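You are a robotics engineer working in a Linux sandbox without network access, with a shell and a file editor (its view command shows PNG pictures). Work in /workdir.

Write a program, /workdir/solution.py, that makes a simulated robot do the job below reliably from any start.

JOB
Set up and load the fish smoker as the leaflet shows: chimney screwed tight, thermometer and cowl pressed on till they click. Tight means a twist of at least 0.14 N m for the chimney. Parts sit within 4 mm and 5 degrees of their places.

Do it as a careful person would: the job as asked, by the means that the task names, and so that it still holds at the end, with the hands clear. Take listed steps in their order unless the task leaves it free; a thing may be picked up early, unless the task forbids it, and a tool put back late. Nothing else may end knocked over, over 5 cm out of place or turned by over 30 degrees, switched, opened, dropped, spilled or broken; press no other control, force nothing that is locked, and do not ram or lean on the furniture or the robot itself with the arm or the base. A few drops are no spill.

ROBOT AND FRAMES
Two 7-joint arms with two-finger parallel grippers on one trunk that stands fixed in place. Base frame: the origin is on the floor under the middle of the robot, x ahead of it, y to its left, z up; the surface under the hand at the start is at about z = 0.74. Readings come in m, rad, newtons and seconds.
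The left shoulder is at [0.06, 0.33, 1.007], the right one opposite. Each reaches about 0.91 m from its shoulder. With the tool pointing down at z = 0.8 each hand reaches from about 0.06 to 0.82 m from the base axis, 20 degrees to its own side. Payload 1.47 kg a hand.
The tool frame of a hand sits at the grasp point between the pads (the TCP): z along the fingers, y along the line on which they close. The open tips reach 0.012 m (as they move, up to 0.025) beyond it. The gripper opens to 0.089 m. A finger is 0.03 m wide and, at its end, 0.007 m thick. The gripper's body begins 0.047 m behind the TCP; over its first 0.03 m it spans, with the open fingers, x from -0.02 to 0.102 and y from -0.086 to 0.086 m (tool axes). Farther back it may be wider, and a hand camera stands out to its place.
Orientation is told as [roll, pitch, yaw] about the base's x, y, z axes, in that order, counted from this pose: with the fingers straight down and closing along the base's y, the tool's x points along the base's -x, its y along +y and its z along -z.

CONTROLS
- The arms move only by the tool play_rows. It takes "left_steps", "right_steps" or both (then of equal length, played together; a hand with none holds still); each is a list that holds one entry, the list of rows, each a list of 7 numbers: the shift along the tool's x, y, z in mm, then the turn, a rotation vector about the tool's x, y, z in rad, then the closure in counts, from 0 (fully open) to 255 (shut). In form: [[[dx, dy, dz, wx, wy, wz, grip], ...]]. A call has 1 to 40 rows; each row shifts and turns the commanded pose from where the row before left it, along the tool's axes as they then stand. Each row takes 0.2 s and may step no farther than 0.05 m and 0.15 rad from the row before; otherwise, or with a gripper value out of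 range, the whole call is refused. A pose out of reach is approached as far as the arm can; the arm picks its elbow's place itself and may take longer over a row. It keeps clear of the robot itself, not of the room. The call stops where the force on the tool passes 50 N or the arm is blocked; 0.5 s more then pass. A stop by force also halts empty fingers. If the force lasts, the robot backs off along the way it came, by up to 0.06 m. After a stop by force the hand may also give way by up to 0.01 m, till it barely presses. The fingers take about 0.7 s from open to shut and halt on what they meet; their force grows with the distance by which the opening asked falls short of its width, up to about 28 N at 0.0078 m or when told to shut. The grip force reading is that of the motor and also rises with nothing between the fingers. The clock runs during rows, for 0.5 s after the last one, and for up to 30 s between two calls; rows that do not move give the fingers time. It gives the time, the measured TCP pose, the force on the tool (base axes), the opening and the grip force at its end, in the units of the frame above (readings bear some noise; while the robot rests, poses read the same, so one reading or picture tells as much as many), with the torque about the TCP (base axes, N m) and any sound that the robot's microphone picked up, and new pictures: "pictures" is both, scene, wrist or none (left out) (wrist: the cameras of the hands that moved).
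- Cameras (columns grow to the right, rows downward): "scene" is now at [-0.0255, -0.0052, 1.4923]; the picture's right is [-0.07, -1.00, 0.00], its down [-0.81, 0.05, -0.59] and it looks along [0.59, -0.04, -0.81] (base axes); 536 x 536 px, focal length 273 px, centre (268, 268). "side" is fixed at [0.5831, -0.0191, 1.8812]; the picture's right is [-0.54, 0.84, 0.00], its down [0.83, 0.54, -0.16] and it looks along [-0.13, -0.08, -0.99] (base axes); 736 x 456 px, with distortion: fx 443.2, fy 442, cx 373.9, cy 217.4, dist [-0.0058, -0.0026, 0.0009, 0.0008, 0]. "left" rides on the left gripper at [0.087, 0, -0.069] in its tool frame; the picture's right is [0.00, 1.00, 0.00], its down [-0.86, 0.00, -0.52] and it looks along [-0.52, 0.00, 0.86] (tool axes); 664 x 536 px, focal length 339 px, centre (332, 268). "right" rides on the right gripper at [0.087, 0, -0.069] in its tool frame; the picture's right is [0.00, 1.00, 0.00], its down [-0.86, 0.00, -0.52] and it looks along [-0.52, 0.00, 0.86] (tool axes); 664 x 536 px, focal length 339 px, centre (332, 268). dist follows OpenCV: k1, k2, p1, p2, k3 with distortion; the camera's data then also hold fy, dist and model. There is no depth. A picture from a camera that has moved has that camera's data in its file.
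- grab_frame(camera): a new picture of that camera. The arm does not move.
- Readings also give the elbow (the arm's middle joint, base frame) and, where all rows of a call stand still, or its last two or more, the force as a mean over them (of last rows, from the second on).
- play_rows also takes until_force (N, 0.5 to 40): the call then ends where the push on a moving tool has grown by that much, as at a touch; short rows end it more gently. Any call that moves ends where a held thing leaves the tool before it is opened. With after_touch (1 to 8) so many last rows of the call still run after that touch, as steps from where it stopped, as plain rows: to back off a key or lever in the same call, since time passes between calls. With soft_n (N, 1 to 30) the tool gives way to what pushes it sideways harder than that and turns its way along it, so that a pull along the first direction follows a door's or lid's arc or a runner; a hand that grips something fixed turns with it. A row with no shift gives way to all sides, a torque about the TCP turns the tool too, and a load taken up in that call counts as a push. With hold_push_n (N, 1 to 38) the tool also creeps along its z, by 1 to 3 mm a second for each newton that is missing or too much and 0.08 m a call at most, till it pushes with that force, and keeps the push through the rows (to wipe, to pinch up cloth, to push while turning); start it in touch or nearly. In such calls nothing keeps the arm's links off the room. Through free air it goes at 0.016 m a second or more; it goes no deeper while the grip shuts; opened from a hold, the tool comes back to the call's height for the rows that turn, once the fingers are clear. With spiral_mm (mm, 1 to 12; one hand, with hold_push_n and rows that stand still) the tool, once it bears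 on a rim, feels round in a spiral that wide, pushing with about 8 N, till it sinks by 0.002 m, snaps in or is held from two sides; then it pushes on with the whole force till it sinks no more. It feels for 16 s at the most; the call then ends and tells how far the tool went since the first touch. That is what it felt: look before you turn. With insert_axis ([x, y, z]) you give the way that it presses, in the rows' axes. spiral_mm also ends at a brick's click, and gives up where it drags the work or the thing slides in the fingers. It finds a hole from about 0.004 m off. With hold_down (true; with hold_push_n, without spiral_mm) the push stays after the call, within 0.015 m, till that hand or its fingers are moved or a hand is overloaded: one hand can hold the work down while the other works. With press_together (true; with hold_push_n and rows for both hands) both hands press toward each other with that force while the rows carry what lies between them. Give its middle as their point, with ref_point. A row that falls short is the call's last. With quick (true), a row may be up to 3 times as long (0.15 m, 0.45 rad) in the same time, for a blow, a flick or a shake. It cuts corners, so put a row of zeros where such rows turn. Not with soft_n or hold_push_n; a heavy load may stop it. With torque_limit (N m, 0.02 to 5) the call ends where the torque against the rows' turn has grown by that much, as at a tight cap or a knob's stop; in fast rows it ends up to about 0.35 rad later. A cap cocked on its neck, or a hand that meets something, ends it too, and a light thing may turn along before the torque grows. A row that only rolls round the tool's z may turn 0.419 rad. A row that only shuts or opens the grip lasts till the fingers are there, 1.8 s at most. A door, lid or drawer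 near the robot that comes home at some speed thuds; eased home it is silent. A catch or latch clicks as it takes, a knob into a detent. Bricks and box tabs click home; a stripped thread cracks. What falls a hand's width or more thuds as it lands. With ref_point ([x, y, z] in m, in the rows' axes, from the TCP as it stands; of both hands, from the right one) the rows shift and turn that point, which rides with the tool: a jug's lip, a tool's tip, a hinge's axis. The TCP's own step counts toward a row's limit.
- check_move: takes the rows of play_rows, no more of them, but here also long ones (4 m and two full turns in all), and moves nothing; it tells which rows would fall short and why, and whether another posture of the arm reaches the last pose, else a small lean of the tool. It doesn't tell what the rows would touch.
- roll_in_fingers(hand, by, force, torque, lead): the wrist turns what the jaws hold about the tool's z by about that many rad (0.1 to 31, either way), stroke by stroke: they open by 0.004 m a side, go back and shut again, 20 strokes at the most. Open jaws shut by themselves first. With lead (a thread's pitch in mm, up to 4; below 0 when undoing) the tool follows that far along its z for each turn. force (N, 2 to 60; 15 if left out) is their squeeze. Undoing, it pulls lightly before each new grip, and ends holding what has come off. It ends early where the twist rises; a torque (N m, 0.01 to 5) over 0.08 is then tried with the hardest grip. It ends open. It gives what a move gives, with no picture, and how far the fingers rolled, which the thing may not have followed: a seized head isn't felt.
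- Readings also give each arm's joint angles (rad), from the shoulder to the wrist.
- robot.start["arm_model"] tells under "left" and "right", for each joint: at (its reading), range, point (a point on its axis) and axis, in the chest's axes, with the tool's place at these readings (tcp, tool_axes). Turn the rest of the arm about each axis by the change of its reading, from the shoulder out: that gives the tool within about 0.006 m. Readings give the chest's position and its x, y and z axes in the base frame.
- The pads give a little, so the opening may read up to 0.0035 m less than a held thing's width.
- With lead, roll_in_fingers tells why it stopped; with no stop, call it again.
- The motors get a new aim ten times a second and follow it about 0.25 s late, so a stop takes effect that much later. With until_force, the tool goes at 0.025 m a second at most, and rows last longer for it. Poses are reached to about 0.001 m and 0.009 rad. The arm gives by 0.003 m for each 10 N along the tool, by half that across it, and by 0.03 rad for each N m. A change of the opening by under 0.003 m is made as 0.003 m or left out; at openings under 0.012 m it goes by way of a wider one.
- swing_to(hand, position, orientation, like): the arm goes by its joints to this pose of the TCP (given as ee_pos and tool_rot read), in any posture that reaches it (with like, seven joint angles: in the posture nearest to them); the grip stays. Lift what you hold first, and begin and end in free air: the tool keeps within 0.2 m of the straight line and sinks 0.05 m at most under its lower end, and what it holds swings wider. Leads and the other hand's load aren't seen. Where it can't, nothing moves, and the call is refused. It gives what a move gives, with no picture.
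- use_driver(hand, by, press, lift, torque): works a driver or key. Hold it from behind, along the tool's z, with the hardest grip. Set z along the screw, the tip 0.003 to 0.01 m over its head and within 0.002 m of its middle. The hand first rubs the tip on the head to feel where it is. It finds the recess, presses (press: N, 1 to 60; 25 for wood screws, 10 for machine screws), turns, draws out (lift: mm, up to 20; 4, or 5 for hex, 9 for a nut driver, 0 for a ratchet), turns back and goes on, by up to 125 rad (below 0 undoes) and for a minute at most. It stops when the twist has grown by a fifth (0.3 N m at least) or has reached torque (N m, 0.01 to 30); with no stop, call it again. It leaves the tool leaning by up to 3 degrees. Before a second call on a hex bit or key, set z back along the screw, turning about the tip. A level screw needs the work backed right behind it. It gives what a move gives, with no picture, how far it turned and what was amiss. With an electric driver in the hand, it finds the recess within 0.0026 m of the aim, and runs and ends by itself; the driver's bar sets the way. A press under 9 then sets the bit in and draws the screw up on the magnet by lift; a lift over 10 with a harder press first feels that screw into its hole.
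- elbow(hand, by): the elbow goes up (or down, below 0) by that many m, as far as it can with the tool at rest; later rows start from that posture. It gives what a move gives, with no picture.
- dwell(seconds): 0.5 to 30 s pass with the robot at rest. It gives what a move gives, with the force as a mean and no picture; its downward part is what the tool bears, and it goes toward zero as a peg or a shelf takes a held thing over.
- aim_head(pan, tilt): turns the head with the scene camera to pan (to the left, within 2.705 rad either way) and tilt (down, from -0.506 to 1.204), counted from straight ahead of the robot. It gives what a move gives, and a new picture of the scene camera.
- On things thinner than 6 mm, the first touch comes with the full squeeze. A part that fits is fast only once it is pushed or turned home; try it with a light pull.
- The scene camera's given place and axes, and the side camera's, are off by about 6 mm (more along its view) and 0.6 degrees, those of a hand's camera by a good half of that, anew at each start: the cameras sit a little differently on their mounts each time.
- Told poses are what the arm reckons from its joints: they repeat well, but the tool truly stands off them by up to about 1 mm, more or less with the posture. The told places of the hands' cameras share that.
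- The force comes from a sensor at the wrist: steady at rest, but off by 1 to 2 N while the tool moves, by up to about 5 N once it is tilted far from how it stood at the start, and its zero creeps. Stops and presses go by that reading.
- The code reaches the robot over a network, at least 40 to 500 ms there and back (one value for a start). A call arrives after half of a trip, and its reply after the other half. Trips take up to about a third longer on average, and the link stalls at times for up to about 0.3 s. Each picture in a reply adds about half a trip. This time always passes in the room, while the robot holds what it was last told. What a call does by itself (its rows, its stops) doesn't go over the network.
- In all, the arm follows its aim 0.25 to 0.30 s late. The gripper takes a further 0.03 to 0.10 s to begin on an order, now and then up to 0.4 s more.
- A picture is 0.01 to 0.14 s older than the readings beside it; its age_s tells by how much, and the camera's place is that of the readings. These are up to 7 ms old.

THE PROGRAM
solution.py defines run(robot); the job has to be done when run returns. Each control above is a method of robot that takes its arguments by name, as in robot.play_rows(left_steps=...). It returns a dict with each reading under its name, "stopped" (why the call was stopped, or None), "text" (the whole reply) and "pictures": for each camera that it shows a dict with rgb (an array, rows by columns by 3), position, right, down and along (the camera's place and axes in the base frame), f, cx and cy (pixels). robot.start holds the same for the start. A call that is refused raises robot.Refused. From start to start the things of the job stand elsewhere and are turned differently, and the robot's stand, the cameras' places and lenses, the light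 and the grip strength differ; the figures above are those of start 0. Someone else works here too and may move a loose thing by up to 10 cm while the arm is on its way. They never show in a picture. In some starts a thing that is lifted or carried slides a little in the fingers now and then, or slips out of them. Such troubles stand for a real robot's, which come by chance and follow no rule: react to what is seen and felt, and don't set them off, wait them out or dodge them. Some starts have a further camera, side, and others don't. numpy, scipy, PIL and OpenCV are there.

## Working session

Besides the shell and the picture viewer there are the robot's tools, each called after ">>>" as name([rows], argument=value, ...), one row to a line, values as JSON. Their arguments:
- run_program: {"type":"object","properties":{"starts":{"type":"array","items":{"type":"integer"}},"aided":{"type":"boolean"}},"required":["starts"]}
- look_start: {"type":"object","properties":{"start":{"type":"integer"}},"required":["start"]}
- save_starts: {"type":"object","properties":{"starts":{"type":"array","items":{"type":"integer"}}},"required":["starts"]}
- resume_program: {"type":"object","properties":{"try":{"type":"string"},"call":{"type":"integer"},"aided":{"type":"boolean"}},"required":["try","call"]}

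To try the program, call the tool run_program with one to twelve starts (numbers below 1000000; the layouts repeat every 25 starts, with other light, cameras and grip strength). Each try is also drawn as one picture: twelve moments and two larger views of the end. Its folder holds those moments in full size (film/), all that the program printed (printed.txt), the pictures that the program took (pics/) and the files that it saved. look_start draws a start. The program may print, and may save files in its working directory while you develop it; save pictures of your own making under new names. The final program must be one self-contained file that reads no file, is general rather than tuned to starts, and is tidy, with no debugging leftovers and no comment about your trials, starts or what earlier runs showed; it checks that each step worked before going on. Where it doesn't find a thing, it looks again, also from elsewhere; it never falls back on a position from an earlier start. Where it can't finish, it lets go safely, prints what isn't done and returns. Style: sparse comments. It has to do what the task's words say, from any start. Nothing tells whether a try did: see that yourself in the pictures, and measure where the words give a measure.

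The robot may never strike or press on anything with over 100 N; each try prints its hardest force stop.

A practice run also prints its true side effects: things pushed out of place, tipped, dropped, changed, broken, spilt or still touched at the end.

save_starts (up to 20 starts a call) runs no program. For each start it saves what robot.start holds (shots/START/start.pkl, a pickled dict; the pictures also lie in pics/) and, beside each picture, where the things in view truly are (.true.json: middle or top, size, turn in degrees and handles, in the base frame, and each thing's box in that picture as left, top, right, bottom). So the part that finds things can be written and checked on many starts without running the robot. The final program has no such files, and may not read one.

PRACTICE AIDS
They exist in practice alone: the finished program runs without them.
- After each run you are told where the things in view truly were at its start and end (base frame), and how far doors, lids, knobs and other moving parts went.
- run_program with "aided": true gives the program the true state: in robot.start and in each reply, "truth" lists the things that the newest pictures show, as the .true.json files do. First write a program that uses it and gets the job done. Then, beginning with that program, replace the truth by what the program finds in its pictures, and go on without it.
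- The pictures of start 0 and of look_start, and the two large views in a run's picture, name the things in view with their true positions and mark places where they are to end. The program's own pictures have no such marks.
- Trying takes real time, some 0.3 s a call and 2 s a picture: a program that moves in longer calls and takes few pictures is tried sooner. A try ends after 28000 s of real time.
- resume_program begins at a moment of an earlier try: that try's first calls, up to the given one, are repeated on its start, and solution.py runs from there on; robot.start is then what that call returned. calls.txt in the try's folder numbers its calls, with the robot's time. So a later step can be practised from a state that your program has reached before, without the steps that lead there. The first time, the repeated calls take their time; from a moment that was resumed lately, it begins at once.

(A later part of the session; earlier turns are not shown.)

```bash
cd /workdir && cat src/25_search.py dev/dbg.py dev/e3.py mk.sh dev/tx.py
```

```text
# ---------------------------------------------------------------- searching

BINS = 12


def edge_maps(smooth, tolerance):
    """For each direction, how near a clean edge of that direction is to each pixel."""
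    gx, gy = [cv2.Sobel(smooth, -1, *d) / 4 for d in ((1, 0), (0, 1))]
    xx, xy, yy = [cv2.GaussianBlur(cv2.transform(g, np.full((1, 3), 1 / 3)), (0, 0), 0.8)
                  for g in (gx * gx, gx * gy, gy * gy)]
    strength, twice = np.hypot(xx - yy, 2 * xy) ** 0.5, np.arctan2(2 * xy, xx - yy)
    strength = strength ** 2 / (strength ** 2 + 50)
    disc = cv2.getStructuringElement(cv2.MORPH_ELLIPSE, (2 * (tolerance // 2) + 1,) * 2)
    maps = np.array([cv2.GaussianBlur(cv2.dilate(strength * np.maximum(np.cos(twice - a), 0) ** 4, disc), (0, 0),
                                      0.4 * tolerance) for a in np.arange(BINS, dtype=np.float32) * 2 * np.pi / BINS])
    return maps - maps.mean(0)


def bins(normals):
    return np.rint(np.arctan2(normals[:, 1], normals[:, 0]) / np.pi * BINS).astype(int) % BINS


def directions(n):
    z, a = 1 - (2 * np.arange(n) + 1) / n, np.arange(n) * np.pi * (3 - 5 ** 0.5)
    return np.c_[np.sqrt(1 - z * z) * np.cos(a), np.sqrt(1 - z * z) * np.sin(a), z]


def grid(*axes):
    return np.stack(np.meshgrid(*axes, indexing="ij"), -1).reshape(-1, len(axes))


def summits(scores, keep, apart):
    """Row and column of the highest places that lie well apart."""
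    scores, found = scores.astype(np.float32), []
    for _ in range(keep):
        found.append(np.unravel_index(scores.argmax(), scores.shape))
        cv2.circle(scores, (int(found[-1][1]), int(found[-1][0])), int(apart), -9, -1)
    return found


class Atlas:
    """The pictures redrawn as seen from straight above, on any level."""
    CELL, RIM = 3.0, 100

    def __init__(self, views):
        self.views, self.layers = views, {}
        self.fine = np.dstack(np.meshgrid(np.arange(180, 930, self.CELL / 2), np.arange(-720, 560, self.CELL / 2)))
        self.places = self.fine[::2, ::2]

    def layer(self, z, colour=None):
        """The share of a colour, or the edge maps, in per cent and with an empty rim all round."""
        z = round(z / 8) * 8
        if (z, colour) not in self.layers:
            total, count = 0, 0.3
            for view in self.views:
                pixels = view.project(np.dstack([self.fine, np.full(self.fine.shape[:2], z)]))
                image, seen = sample(view.smooth, pixels), view.sees(pixels)
                maps, seen = colour(image)[None] if colour else edge_maps(image, 3), seen[::2, ::2]
                total, count = total + maps[:, ::2, ::2] * seen, count + seen
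            self.layers[z, colour] = np.pad(np.rint(100 * total / count).astype(np.int8), [(0, 0)] + [(self.RIM,) * 2] * 2)
        return self.layers[z, colour]

    def guess_upright(self, shape, z, keep):
        """The likeliest poses of a part that stands on the given level."""
        edges = shape.edges[np.abs(shape.edges[:, 5]) < 0.1]
        edges = edges[~shape.hides(edges[:, :3], 500 * Z)]
        edges = edges[::1 + len(edges) // 110]
        rows, columns = self.places.shape[:2]

        def total(T, points, colour, kinds):
            cells = np.rint(apply(T, points)[:, :2] / self.CELL).astype(int) + self.RIM
            return sum((self.layer(z + up, colour)[k, y:y + rows, x:x + columns]
                        for (x, y), up, k in zip(cells, points[:, 2], kinds)), np.zeros(1, np.int16)) / (100 * len(points))

        best, yaws = np.full((rows, columns), -9.0), np.zeros((rows, columns))
        for yaw in np.arange(-np.pi, np.pi, min(0.1, 4 / norm(edges[:, :2], axis=1).max())):
            T = flat(0, 0, 0, yaw)
            score = total(T, edges[:, :3], None, bins(apply(T, np.cross(edges[:, 3:], Z))))
            if shape.colour:
                score += 0.15 * total(T, shape.marks, shape.colour, itertools.repeat(0))
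            yaws[score > best], best = yaw, np.maximum(best, score)
        return [flat(*self.places[at], z, yaws[at]) for at in summits(best, keep, 7)]

    def blobs(self, colour, z, allowed, keep):
        """Places of small patches of a colour."""
        image = self.layer(z, colour)[0, self.RIM:-self.RIM, self.RIM:-self.RIM] / 100
        patch = (cv2.GaussianBlur(image, (0, 0), 3) - cv2.GaussianBlur(image, (0, 0), 8.5)) * allowed
        return [np.r_[self.places[at], z] for at in summits(patch, keep, 9) if patch[at] > max(0.1, 0.6 * patch.max())]


def tint(views, colour, points):
    """How much of the colour shows at the points."""
    shares = [colour(sample(view.smooth, pixels))[view.sees(pixels)] for view in views for pixels in [view.project(points)]]
    return float(np.concatenate([*shares, [0]]).mean())


def ramp(value, low, high):
    return np.clip((value - low) / (high - low), 0, 1)


def colourless(rgb):
    return ramp(np.abs(rgb[..., 0] - rgb[..., 2]) / (rgb[..., 1] + 30), 0.3, 0.15)


def black(rgb):
    return colourless(rgb) * ramp(rgb[..., 1], 100, 60)


def steel(rgb):
    return colourless(rgb) * ramp(rgb[..., 1], 60, 100)


def brass(rgb):
    return ramp((rgb[..., 1] - rgb[..., 2]) / (rgb[..., 0] + 10), 0.3, 0.45)


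def wood(rgb):
    return ramp((rgb[..., 0] - rgb[..., 2]) / (rgb[..., 0] + 10), 0.12, 0.28)


def orange(rgb):
    return ramp((rgb[..., 0] - rgb[..., 1]) / (rgb[..., 0] + 10), 0.1, 0.25)


def guess_round(views, shape, centre, reach, keep):
    """The likeliest poses of a turned part near the centre."""
    axes = np.vstack([Z, -Z, directions(130)])
    shifts = grid(*[np.arange(-(r // 3), r // 3 + 1) * 3.0 for r in reach])
    scores, count = np.zeros((len(axes), len(shifts))), np.zeros((len(axes), 1))
    poses = [along(centre, axis) for axis in axes]
    for view in views:
        if not view.sees(view.project(centre[None]))[0]:
            continue
        scale = view.f / norm(view.eye - centre)
        low, high = [np.maximum(view.project(centre) + s * scale, 0).astype(int) for s in (-90, 90)]
        window = np.s_[low[1]:high[1], low[0]:high[0]]
        maps = edge_maps(view.smooth[window], int(np.ceil(2 * scale))) * view.free[window]
        moves = view.project(centre + shifts) - view.project(centre) - low
        for i, T in enumerate(poses):
            _, pixels, normals = view.trace(shape, T)
            at = np.clip(np.rint(pixels[:, None] + moves).astype(int), 0, np.array(maps.shape[:0:-1]) - 1)
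            scores[i] += maps[bins(normals)[:, None], at[..., 1], at[..., 0]].sum(0)
            count[i] += len(pixels)
    scores /= np.sqrt((count + 1) * (count.mean() + 1))
    found = []
    for i in np.argsort(-scores.max(1)):
        if len(found) < keep and all(angle(axes[i], T[:3, 2]) > rad(25) for T in found):
            found.append(shifted(poses[i], shifts[scores[i].argmax()]))
    return found


# ---------------------------------------------------------------- dev
import pickle,time,base64,traceback
np.set_printoptions(precision=1,suppress=True,linewidth=200)
def _delta(A,B):
    D=inv(A)@B;return np.r_[D[:3,3],np.degrees(rotvec(D))]
_N=[0]
_print=print
def print(*a,show=True,**k):
    _print(*a,file=open('log.txt','a'))
    if a and str(a[0]).startswith(('Trying','Giving','Not done','The smoker')): _print(*a)
def _draw(tag,views,items):
    ims=[]
    for v in views:
        im=v.rgb.copy()
        for k,p in enumerate(items(v)):
            for q in p: cv2.circle(im,tuple(np.round(q*8).astype(int)),6,[(255,0,0),(0,255,0)][k%2],-1,cv2.LINE_AA,3)
        ims.append(im)
    cv2.imwrite(f'f{_N[0]:03d}_{tag}.jpg',np.hstack(ims)[:,:,::-1],[1,88])
def _log(self,kind,part,*a):
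    n=part.name.split()[-1] if 'rod' not in part.name else part.name.split()[0];t=f"{self.state['time']:.0f}/{self.hands[0].robot.n}"
    if kind in('fit','held','study'):
        views,T,score=a;_N[0]+=1
        print(t,_N[0],kind,n,_delta(part.pose,T) if kind!='study' else (T[:3,3],T[:3,2].round(2).tolist()),round(score,2),flush=True)
        _draw(kind+'_'+n,views if kind=='study' else views[-1:],lambda v:[v.trace(part.shape,T,self.things(part))[1]])
        with open('fits.pkl','ab') as f: pickle.dump((_N[0],kind,part.name,T if kind=='study' else part.pose,T,score,[(cv2.imencode('.png',v.rgb)[1],v.T,v.f,v.centre,np.packbits(v.free),[([p.name for p in self.parts if p.shape is a][0],b) for a,b in v.loads]) for v in views],[(p.name,p.pose) for p in self.parts if p.local is not None and p is not part]),f)
    elif kind=='locate':
        T=a[1];print(t,'locate',n,None if T is None else (T[:3,3],round(np.degrees(yaw_of(T)))),round(a[2],2))
    elif kind=='grip':
        h=a[0];print(t,'grip',n,h.name,round(h.opening,1),h.read('grasp_force'),'short',round(a[1],1),'lean',round(np.degrees(angle(h.pose[:3,2],-Z))),h.read('force'),h.read('joint angles'))
    elif kind=='down':
        h,g=a;print(t,'down',n,h.pose[:3,3]-g[:3,3],np.degrees(rotvec(h.pose@inv(g))).round(2).tolist(),h.read('force'),(self.state['stopped'] or '')[:40])
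    else: print(t,kind,n,*[np.array(x) if isinstance(x,tuple) else x for x in a])
Scene.log=_log
class Counted:
    def __init__(s,r,n=0): s.r,s.n,s.start,s.Refused=r,n,r.start,r.Refused
    def __getattr__(s,k):
        def f(**a):
            s.n+=1;out=getattr(s.r,k)(**a)
            if k!='grab_frame': open('texts.txt','a').write(f"--- {s.n} {k} { {x:y for x,y in a.items() if 'steps' not in x} }\n{out['text']}\n")
            return out
        return f
def _ckpt(J,tag):
    ix=lambda o:None if o is None else (J.parts+J.hands).index(o)
    d=dict(n=J.hands[0].robot.n,state={k:v for k,v in J.state.items() if k not in('pictures','truth')},hands=[(h.mount,h.grip,ix(h.load),h.origin and (h.origin[0],ix(h.origin[1])),h.width) for h in J.hands],
      parts=[(ix(p.on),p.local,ix(p.base),p.place,p.done) for p in J.parts],fences=[(s.blocks,T) for s,T in J.fences])
    pickle.dump(d,open(f"ck_{d['n']:03d}_{tag}.pkl",'wb'))
def _restore(cls,robot,blob):
    d=pickle.loads(base64.b64decode(blob));R=Counted(robot,d['n']);R.start={**d['state'],**robot.start};J=cls(R);A=J.parts+J.hands;ob=lambda i:None if i is None else A[i]
    for h,(m,g,l,o,*w) in zip(J.hands,d['hands']): h.mount,h.grip,h.load,h.origin,h.width=m,g,ob(l),o and (o[0],ob(o[1])),(w or [27.6])[0]
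    for p,(o,l,b,pl,dn) in zip(J.parts,d['parts']): p.on,p.local,p.base,p.place,p.done=ob(o),l,ob(b),pl,dn
    J.fences=[(Shape([line((0,0,0),(1,0,0))],b),T) for b,T in d['fences']]
    return J
_deliver,_survey,_share,_fence,_pick=Job.deliver,Job.survey,Job.share,Job.fence_off,Job.pick
_SKIP=[False]
def _d(J,p,*a):
    if p.done: return
    _SKIP[0]=False;_deliver(J,p,*a);_ckpt(J,p.name.replace(' ','_'))
def _s(J,*a):
    if _SKIP[0] and not (J.lid.done and J.cowl.local is None): return
    _survey(J,*a);_ckpt(J,'survey')
def _p(J,p,*a):
    for h in J.hands:
        if h.load is p: return h
    h=_pick(J,p,*a)
    return h
Job.deliver,Job.survey,Job.pick=_d,_s,_p
Job.share=lambda J,P,b,pl: P if len(P)>1 and P[0].base else _share(J,P,b,pl)
Job.fence_off=lambda J: J.fences or _fence(J)
def _job(robot):
    _SKIP[0]=bool(CK)
    return _restore(Job,robot,CK) if CK else Job(Counted(robot))
def run(robot): _job(robot).run()
Hand.log=lambda h,*a: a[2]>100 and print("   ",*[round(x,1) if isinstance(x,float) else x for x in a],h.pose[:3,3],h.read("joint angles"),h.read("elbow")*1000)
CK=None
def run(robot):
    J=_job(robot);J.survey();J.fence_off()
    J.fit_in([J.chamber],J.box,[flat(0,0,45)])
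    p=J.lid;p.base,p.place=J.chamber,flat(0,0,130,np.pi*(J.chamber.pose[:2,0]@(0.3,1)>0))
    h=J.pick(p);turn,slant=J.carry(h);J.measure(h,[]);h.move(p.above(p.near)@turn@inv(p.local),step=20);J.measure(h,[])
    at=lambda x,y,z,a:p.seat@flat(x,y,z,rad(a))@turn@inv(p.local)
    def rep(tag,o):
        D=inv(p.seat)@p.pose;print(tag,o,D[:3,3],np.degrees(rotvec(D)).round(2).tolist(),h.read('force'),h.read('wrist_torque').round(2).tolist())
    for o in [(0,0,0),(0,.7,0),(0,-.7,0),(0,1.4,0),(0,-1.4,0),(1,0,0),(-1,0,0),(2,0,0),(-2,0,0),(0,0,.5),(0,0,-.5),(0,0,1),(0,0,-1)]:
        h.move(at(o[0],o[1],9,o[2]));rep('   up',o);h.feel(at(o[0],o[1],-6,o[2]),6,1.2);rep('down',o)
    J.measure(h,[])
    t=np.linspace(0,1,30)
    for o in [(0,2,0),(2,0,0),(0,0,1),(-1.5,-1.5,-.7),(1.5,-1.5,1)]:
        h.move(at(o[0],o[1],9,o[2]));h.feel(at(o[0],o[1],-6,o[2]),6,1.2);rep('down',o)
        env=np.sin(np.pi*t)**.5
        h.play(h.rows([at(o[0]+2.5*e*np.sin(2*np.pi*3*s),o[1]+2.5*e*np.cos(2*np.pi*3*s),-1.5,o[2]+1.2*e*np.sin(2*np.pi*2*s)) for s,e in zip(t,env)])+h.still(2));rep('  wiggled',o)
        h.move(at(o[0],o[1],9,o[2]));J.measure(h,[])
    h.move(at(0,0,9,0));h.feel(at(0,0,-6,0),6,1.2);J.let_go(h,J.chamber);J.check(h,p);J.park(h)
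#!/bin/bash
# mk.sh [extra dev files] ; CK=path embeds a checkpoint ; without extras the log calls are stripped
if [ $# -eq 0 ]; then cat /workdir/src/*.py | grep -v '^ *self\.log(' > /workdir/solution.py
else cat /workdir/src/*.py "$@" > /workdir/solution.py; fi
if [ -n "$CK" ]; then echo "CK='$(base64 -w0 $CK)'" >> /workdir/solution.py; fi
python -c "import ast;ast.parse(open('/workdir/solution.py').read())"
import sys,re,glob
# tx.py run start [from to] : compact call list ; tx.py run : notable lines
def calls(d):
    for b in open(d+'/texts.txt').read().split('--- ')[1:]:
        L=b.strip().split('\n');yield int(L[0].split()[0]),L[0],{l.split(':')[0]:l.split(':',1)[1].strip() for l in L[1:] if ':' in l},L[1:]
odd=lambda L:[l for l in L if not re.match(r'time|left_|right_|chest|head pan|(left|right) joints allow|stops so far|hardest press|strokes|fingers rolled|heard: snap|stopped: the twist',l) and 'changed by as much' not in l]
r=int(sys.argv[1])
if len(sys.argv)==2:
    for d in sorted(glob.glob(f'/workdir/runs/{r:03d}_start*')):
        for n,h,v,L in calls(d):
            for l in odd(L): print(d[-8:],n,l[:150])
else:
    a,b=map(int,sys.argv[3:5]);prev={}
    for n,h,v,L in calls(f'/workdir/runs/{r:03d}_start{sys.argv[2]}'):
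        if a<=n<=b:
            for s in('left','right'):
                if any(prev.get(s+k,'')[:5]!=v[s+k][:5] for k in('_opening',)) or prev.get(s+'_ee_pos') is None or max(abs(x-y) for x,y in zip(eval(prev[s+'_ee_pos']),eval(v[s+'_ee_pos'])))>0.0008:
                    print(n,h.split()[1][:5],s[0],*[v[s+k].replace(' ','') for k in('_ee_pos','_tool_rot','_force','_opening')],*([v[s+'_joint angles'].replace(' ',''),v[s+'_elbow']] if len(sys.argv)>5 else []),'T' if any('changed by' in l for l in L) else '',*[l[:90] for l in odd(L)])
        prev=v
```

```bash
cd /workdir && cp -r src src_v1 && grep -h "roll\b\|down chimney\|down thermo\|down cowl\|twist" runs/023_start*/log.txt | head -50; grep -h "misfit" runs/02[34]_start*/log.txt | awk '{print $3,$4,$5,$6,$7}' | sort | awk '{printf "%s | ", $0} END{print ""}' | cut -c1-2500; cat dev/t2.py dev/r1.py
```

```text
chamber [0.3 0.3] set()  | chamber [0.6 0.2] set()  | chamber [0.6 0.3] set()  | chamber [0.7 0.1] set()  | chamber [0.7 0.6] set()  | chamber [0.8 0.3] set()  | chamber [0.9 0.4] set()  | chamber [1. 0.3] set()  | chamber [1. 0.4] set()  | chamber [1.1 0.3] set()  | chamber [1.2 0.2] set()  | chamber [1.4 0.7] set()  | chamber [8.6 1.5] set()  | chimney [0.8 0.8] set()  | chimney [1.1 0.6] set()  | cowl [0.8 2. ] {'snap'} | cowl [0.9 1.2] {'snap'}  | lid [0.5 0.2] set()  | lid [0.6 0.2] set()  | lid [0.7 0.1] set()  | lid [0.7 0.3] set()  | lid [0.7 0.3] set()  | lid [0.8 0.1] set()  | lid [1. 0.3] set()  | lid [1.2 0.3] set()  | lid [2.7 1.7] set()  | lid [4.5 1.3] set()  | pan [0.5 1. ] set() | pan [0.7 3.2] set()  | pan [0.9 1.1] set()  | pan [1.1 0.4] set()  | pan [1.1 0.9] set()  | pan [1.1 0.9] set()  | pan [1.1 1.3] set()  | pan [1.2 0.3] set()  | pan [1.2 0.6] set()  | pan [1.2 1.4] set()  | pan [1.3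 0.4] set()  | pan [1.4 0.7] set()  | pan [1.4 0.9] set()  | pan [1.5 0.3] set()  | pan [1.5 0.5] set()  | pan [1.7 0.4] set()  | pan [1.7 0.7] set()  | pan [1.9 0.5] set()  | pan [1.9 0.5] set()  | pan [2.3 0.4] set()  | pan [2.3 0.8] set()  | pan [2.4 1.5] set()  | pan [2.7 1.8] set()  | pan [4.2 2.2] set()  | plate [0.8 0.4] set()  | plate [0.9 1.3] set()  | plate [0.9 2.3] set()  | plate [1.1 0.3] set()  | plate [1.1 1.6] set()  | plate [1.2 0.7] set()  | plate [1.2 1.1] set()  | plate [1.3 1.3] set()  | plate [1.5 2. ] set() | plate [1.6 0.3] set()  | plate [1.8 0.4] set()  | plate [2. 1.] set()  | salmon [0.2 0.6] set()  | salmon [0.2 0.8] set()  | salmon [0.3 0.4] set()  | salmon [0.3 1. ] set() | salmon [0.6 1.1] set()  | salmon [0.8 0.2] set()  | salmon [0.8 1.2] set()  | salmon [0.9 0.4] set()  | salmon [0.9 0.6] set()  | salmon [0.9 0.6] set()  | salmon [1. 0.5] set()  | salmon [1. 0.8] set()  | salmon [1.1 0.3] set()  | salmon [1.1 0.5] set()  | salmon [1.1 0.7] set()  | salmon [1.1 0.8] set()  | salmon [1.2 0.4] set()  | salmon [1.2 1.4] set()  | salmon [1.3 0.6] set()  | salmon [1.5 1.1] set()  | sprat [0.5 0.5] set()  | sprat [0.6 0.6] set()  | sprat [0.6 0.9] set()  | sprat [0.6 1.6] set()  | sprat [0.7 0.3] set()  | sprat [0.8 0.6] set()  | sprat [0.8 0.6] set()  | sprat [0.8 0.8] set()  | sprat [0.8 1.1] set()  | sprat [0.8 2. ] set() | sprat [0.9 0.2] set()  | sprat [0.9 0.4] set()  | sprat [0.9 0.4] set()  | sprat [0.9 0.5] set()  | sprat [0.9 0.6] set()  | sprat [0.9 0.6] set()  | sprat [0.9 0.8] set()  | sprat [1. 0.6] set()  | sp
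from world import *
Scene.log=lambda *a:None
for s in map(int,sys.argv[1:]):
    t0=time.time();J=job_of(s);J.fence_off();out=f"{s:2d} ";f=f'/tmp/found{s}.pkl'
    if os.path.exists(f):
        for p,T in zip(J.parts,pickle.load(open(f,'rb'))):
            if p is J.board: p.set(flat(*T[:2,3],740,yaw_of(T)),None)
            if p.round and T is not None and norm(T[:3,3]-p.pose[:3,3])<10 and angle(p.pose[:3,2],Z)>0.2: p.set(pose(p.pose[:3,3],T[:3,:3]),None)
    if J.board.local is None: J.board.set(flat(J.box.pose[0,3]-160,J.box.pose[1,3],740,-np.pi/2),None)
    def go(P,b,pl):
        global out
        for p in J.share(P,b,pl):
            c,h,g=J.choose(p,J.hands)
            tag=p.name.split()[-1][:2] if 'rod' not in p.name else p.name[:2]
            out+=f"|{tag} "+(f"{h.name[0]}{c:.0f}"+('H' if g in p.holds else '') if h else 'NONE'+('(relay)' if not p.round and J.stopover(p) is not None else ''))
            if p.round: out+=f" v{len(J.viewpoints(p.pose[:3,3])[1])}"
            p.set(p.seat,b);p.done=True
            if p in(J.thermometer,J.cowl):
                try: h,T=J.pressing(p);out+=f" p{h.name[0]}{np.degrees(angle(T[:3,2],-Z)):.0f}"
                except Trouble: out+=' NOPRESS'
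    J.survey=lambda *a:None;J.fit_in=go;Job.assemble(J)
    print(out,round(time.time()-t0),flush=True)
from world import *
def unpack(vs): 
    V=[]
    for png,VT,ff,c,free in vs:
        rgb=cv2.imdecode(png,1);V.append(View({'rgb':rgb,'f':ff,'cx':c[0]+.5,'cy':c[1]+.5},VT,np.unpackbits(free)[:rgb.shape[0]*rgb.shape[1]].reshape(rgb.shape[:2])))
    return V
if __name__=='__main__':
  for s in sys.argv[1:]:
    ims=[]
    for rec in pickle.load(open(f'/workdir/runs/026_start{s}/drops.pkl','rb')):
        t0=time.time();V=unpack(rec['over']);sh=globals()[SH[rec['name']]];P=dict(rec['parts']);things=[(globals()[SH[a]],b) for a,b in rec['parts']]
        others=[b[:3,3] for a,b in rec['parts'] if a in('sprat rod','salmon rod')]
        seeds=[P['rod stand']@flat(x,0,z) for x in np.arange(-120,121,15) for z in (98,108)]+[P['smoke chamber']@flat(x,0,z) for x in np.arange(-96,97,16) for z in (103,114)]
        seeds=[T for T in seeds if all(norm(T[:3,3]-o)>15 for o in others)]
        F=[fit(V,sh,T,(8,8,3,1,5,8),things) for T in seeds]
        F=sorted(F,key=second)[::-1];best=F[0];rest=[f for f in F if norm(f[0][:3,3]-best[0][:3,3])>10]
        print(s,rec['name'],rec['at'],'origin',rec['origin'][:3,3],show(best[0]),round(best[1],2),'next',rest[0][0][:3,3],round(rest[0][1],2),len(seeds),round(time.time()-t0),flush=True)
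        ims.append(overlay(V[1],[(sh,best[0])],pad=110,maxw=420))
    save(f'/tmp/r{s}.png',ims,3)grep: runs/023_start*/log.txt: No such file or directory
```

```bash
cd /workdir && ls runs | tail -32 | tr '\n' ' '; grep -h "roll \|down chimney\|down thermo\|down cowl\|twist" runs/02[0-4]_start*/log.txt | cut -c1-170 | head -40; cat dev/world.py dev/d.py | head -80
```

```text
017_start22 017_start23 017_start24 018_start10 019_start10 020_start10 021_start10 022_start10 023_start29 023_start32 023_start37 023_start50 024_start51 024_start52 024_start53 024_start55 024_start56 024_start57 024_start58 024_start59 024_start63 024_start66 024_start68 024_start74 025_start74 026_start0 026_start14 026_start3 026_start9 027_start52 027_start63 027_start68 898/386 down chimney [-0.3  0.   6. ] [ 0.  -0.3  0.6] stopped in row 18 (right hand): the forc
969/387 roll chimney 18.658 [ 622.5 -108.   992.7] the twist at the wrist rose to the torque asked for
972/389 twist chimney 0.17
974/390 twist chimney 0.23
1057/424 down thermometer [ 0.4  0.  12.2] [ 0.6 -0.1  0. ] stopped in row 27 (left hand): the force
1073/429 down thermometer [1.1 0.3 2. ] [-0.4  0.2  0.7] stopped in row 38 (left hand): the force
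1128/452 down cowl [ 0.1 -0.1  1.8] [-0.3 -0.6  1.1] stopped in row 19 (right hand): the forc
1143/457 down cowl [ 0.8 -0.   3.3] [-1.7  0.   2.3] stopped in row 35 (right hand): the forc
784/366 down chimney [ 0.2 -0.1  6.3] [-0.6  0.1  0.7] stopped in row 17 (right hand): the forc
846/367 roll chimney 18.5 [585.3 -96.1 993.2]
867/368 roll chimney 0.192 [585.2 -95.7 993.3] the twist at the wrist rose to the torque asked for
870/370 twist chimney 0.17
872/371 twist chimney 0.22
918/394 down thermometer [ 0.  -0.  28.8] [-0.1 -0.5  0.9] stopped in row 13 (left hand): the force
925/398 down thermometer [ 0.7  0.  27.9] [-0.1 -0.2  1.2] stopped in row 13 (left hand): the force
932/402 down thermometer [ 0.4 -0.  27.8] [-0.1 -0.7  1.1] stopped in row 13 (left hand): the force
939/406 down thermometer [ 0.7 -0.3 28. ] [-0.5 -0.4  1.3] stopped in row 13 (left hand): the force
946/410 down thermometer [-0.2 -0.  27.9] [ 0.  -0.4  1. ] stopped in row 14 (left hand): the force
953/414 down thermometer [-0.   0.4 26. ] [-0.4 -0.6 -0.6] stopped in row 13 (left hand): the force
1102/462 down thermometer [ 0.6  0.7 27.7] [-0.4  0.2  1.3] stopped in row 14 (left hand): the force
1109/466 down thermometer [-0.4  0.1 28.3] [-0.5 -0.3  1.2] stopped in row 14 (left hand): the force
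1118/470 down thermometer [-0.4 -0.  16.4] [-0.6  0.4  1.1] stopped in row 23 (left hand): the force
1134/475 down thermometer [-1.1 -0.1  2.1] [-0.9  0.4  1.5] stopped in row 37 (left hand): the force
1179/497 down cowl [-0.2  0.2  2.1] [-1.7  0.4  2. ] stopped in row 20 (right hand): the forc
1193/502 down cowl [1.7 0.9 3.7] [-1.6  0.5  2.2] stopped in row 34 (right hand): the forc
from d import *
def from_truth(t):
    """name -> list of poses in my object frames"""
    out={}
    for n,l in t.items():
        for u in l:
            c=np.array(u['centre'])*1000;y=rad(u['yaw']);z=u['foot_top_z'][0]*1000
            if n in('thermometer','chimney','chimney cowl'):
                a=rad(u['tilt']);T=pose(c,Z*y)@pose(turn=Y*a)
            elif 'rod' in n and n!='rod stand': T=flat(c[0],c[1],838,y)
            elif n=='drip plate': T=flat(c[0],c[1],c[2]-13,y)
            else: T=flat(c[0],c[1],z,y)
            out.setdefault(n,[]).append(T)
    return out
class Fake:
    def __init__(s,start): s.start=start
def fences(box):
    x,y=box[:2,3]
    return [(Shape([line((0,0,0),(1,0,0))],[[[0,-330,-50],[200,330,290]]]),pose((x+125,y,740),Y*np.arctan(0.45))),
            (Shape([line((0,0,0),(1,0,0))],[[[-900,-200,0],[900,0,900]]]),pose((x,y-550,740)))]
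def job_of(s):
    st=pickle.load(open(f'/workdir/shots/{s}/start.pkl','rb'));J=Scene(Fake(st));P=from_truth(truth(s))
    for p in J.parts:
        if P.get(p.name): p.set(P[p.name].pop(0),None)
    R=J.sprats+J.salmon;c=np.mean([r.pose[:3,3] for r in R],0)
    J.stand.set(flat(c[0],c[1],740,yaw_of(R[0].pose)),None)
    J.fences=fences(J.box.pose)
    for h in J.hands:
        J.state[h.name+'_ee_pos']=h.rest[:3,3]/1000;J.state[h.name+'_tool_rot']=Rotation.from_matrix(h.rest[:3,:3]@DOWN).as_euler('xyz')
    return J
def lean_of(g): return int(round(np.degrees(np.arccos(np.clip(-g.pose[2,2],-1,1)))))*(1 if g.pose[2,0]>=-1e-6 else -1)
SH={'fire box':'BOX','wood chip pan':'PAN','drip plate':'PLATE','smoke chamber':'CHAMBER','sprat rod':'SPRATS','salmon rod':'SALMON','smoker lid':'LID','chimney':'CHIMNEY','thermometer':'THERMOMETER','chimney cowl':'COWL','rod stand':'STAND','board':'BOARD'}
def fits(run,start='*'):
    out={}
    with open(glob.glob(f'/workdir/runs/{run:03d}_start{start}/fits.pkl')[0],'rb') as f:
        while True:
            try: n,kind,name,T0,T,score,vs,others=pickle.load(f)
            except EOFError: return out
            V=[]
            for png,VT,ff,c,free,*loads in vs:
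                rgb=cv2.imdecode(png,1);V.append(View({'rgb':rgb,'f':ff,'cx':c[0]+.5,'cy':c[1]+.5},VT,np.unpackbits(free)[:rgb.shape[0]*rgb.shape[1]].reshape(rgb.shape[:2]),[(globals()[SH[a]],b) for a,b in (loads[0] if loads else [])]))
            out[n]=dict(kind=kind,name=name,shape=globals()[SH[name]],T0=T0,T=T,score=score,views=V,others=[(globals()[SH[a]],b) for a,b in others])
def jointdims(items,make,d,free,widths=(2,1.5,1.5,1,1,0.8,0.8),dim_stiff=0.05):
    """items: [views, T, spread, others]; shared dims, separate poses"""
    d=dict(d)
    for w in widths:
        S=make(**d);S2=[make(**{**d,f:d[f]+0.01}) for f in free];A=[];b=[];m=[];n6=6*len(items)
        for k,(views,T,spread,others) in enumerate(items):
            for v in views:
                pts,pix,n=v.trace(S,T,others)
                if not len(pts): continue
                eye=apply(inv(T),v.eye);E=S.outline(eye)[:,:3]
                idx=np.array([np.argmin(((E-p)**2).sum(1)) for p in pts]);J=v.slopes(T,pts,n)
                R=np.zeros((len(pts),n6+len(free)));R[:,6*k:6*k+6]=J
                for j,s in enumerate(S2):
                    E2=s.outline(eye)[:,:3]
                    if len(E2)==len(E): R[:,n6+j]=(J[:,:3]*(E2[idx]-E[idx])/0.01).sum(1)
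                o,me=peaks(v.contrast(pix,n,int(2*w+2)),w);A.append(R);b.append(o);m.append(me)
        A=np.vstack(A);b=np.concatenate(b);m=np.concatenate(m)
        st=np.r_[np.concatenate([0.1/(np.array(i[2],float)+1e-4)**2 for i in items]),np.full(len(free),dim_stiff)];x=np.zeros(A.shape[1])
        for _ in range(6):
            W=A.T*m/(1+((b-A@x)/(0.5*w))**2);x=np.linalg.solve(W@A+np.diag(st),W@b)
        for k,i in enumerate(items): i[1]=nudged(i[1],x[6*k:6*k+6])
        for f,e in zip(free,x[n6:]): d[f]+=e
    print('score',m.mean().round(3),'med',np.median(np.abs(b)).round(2),{f:round(float(d[f]),2) for f in free})
    return d
def seg(a,b,n): return line(a,b,norm(np.subtract(b,a))/(n+0.5))
def over(s):
    f=sorted(glob.glob(f'/workdir/runs/01[5-9]_start{s}/over.pkl'))
    if not f: return None
    c=f'/tmp/over{s}.pkl';o=pickle.load(open(f[-1],'rb'))
    if not os.path.exists(c): pickle.dump({h:(find_mount([p for p,_ in o[h]]),1) for h in('left','right')},open(c,'wb'))
    M=pickle.load(open(c,'rb'));o['mounts']=M
    o['views']=[View(p,T@M[h][0],free_pixels(p,M[h][0],88.9)) for h in('left','right') for p,T in o[h][1:]]
    return o
import sys,glob,json,pickle,os,time
for _f in sorted(glob.glob('/workdir/src/*.py')): exec(compile(open(_f).read(),_f,'exec'))
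np.set_printoptions(precision=2,suppress=True,linewidth=200)
def told(c):
    return frame(np.array(c['position'])*1000,c['along'],c['down'])
```

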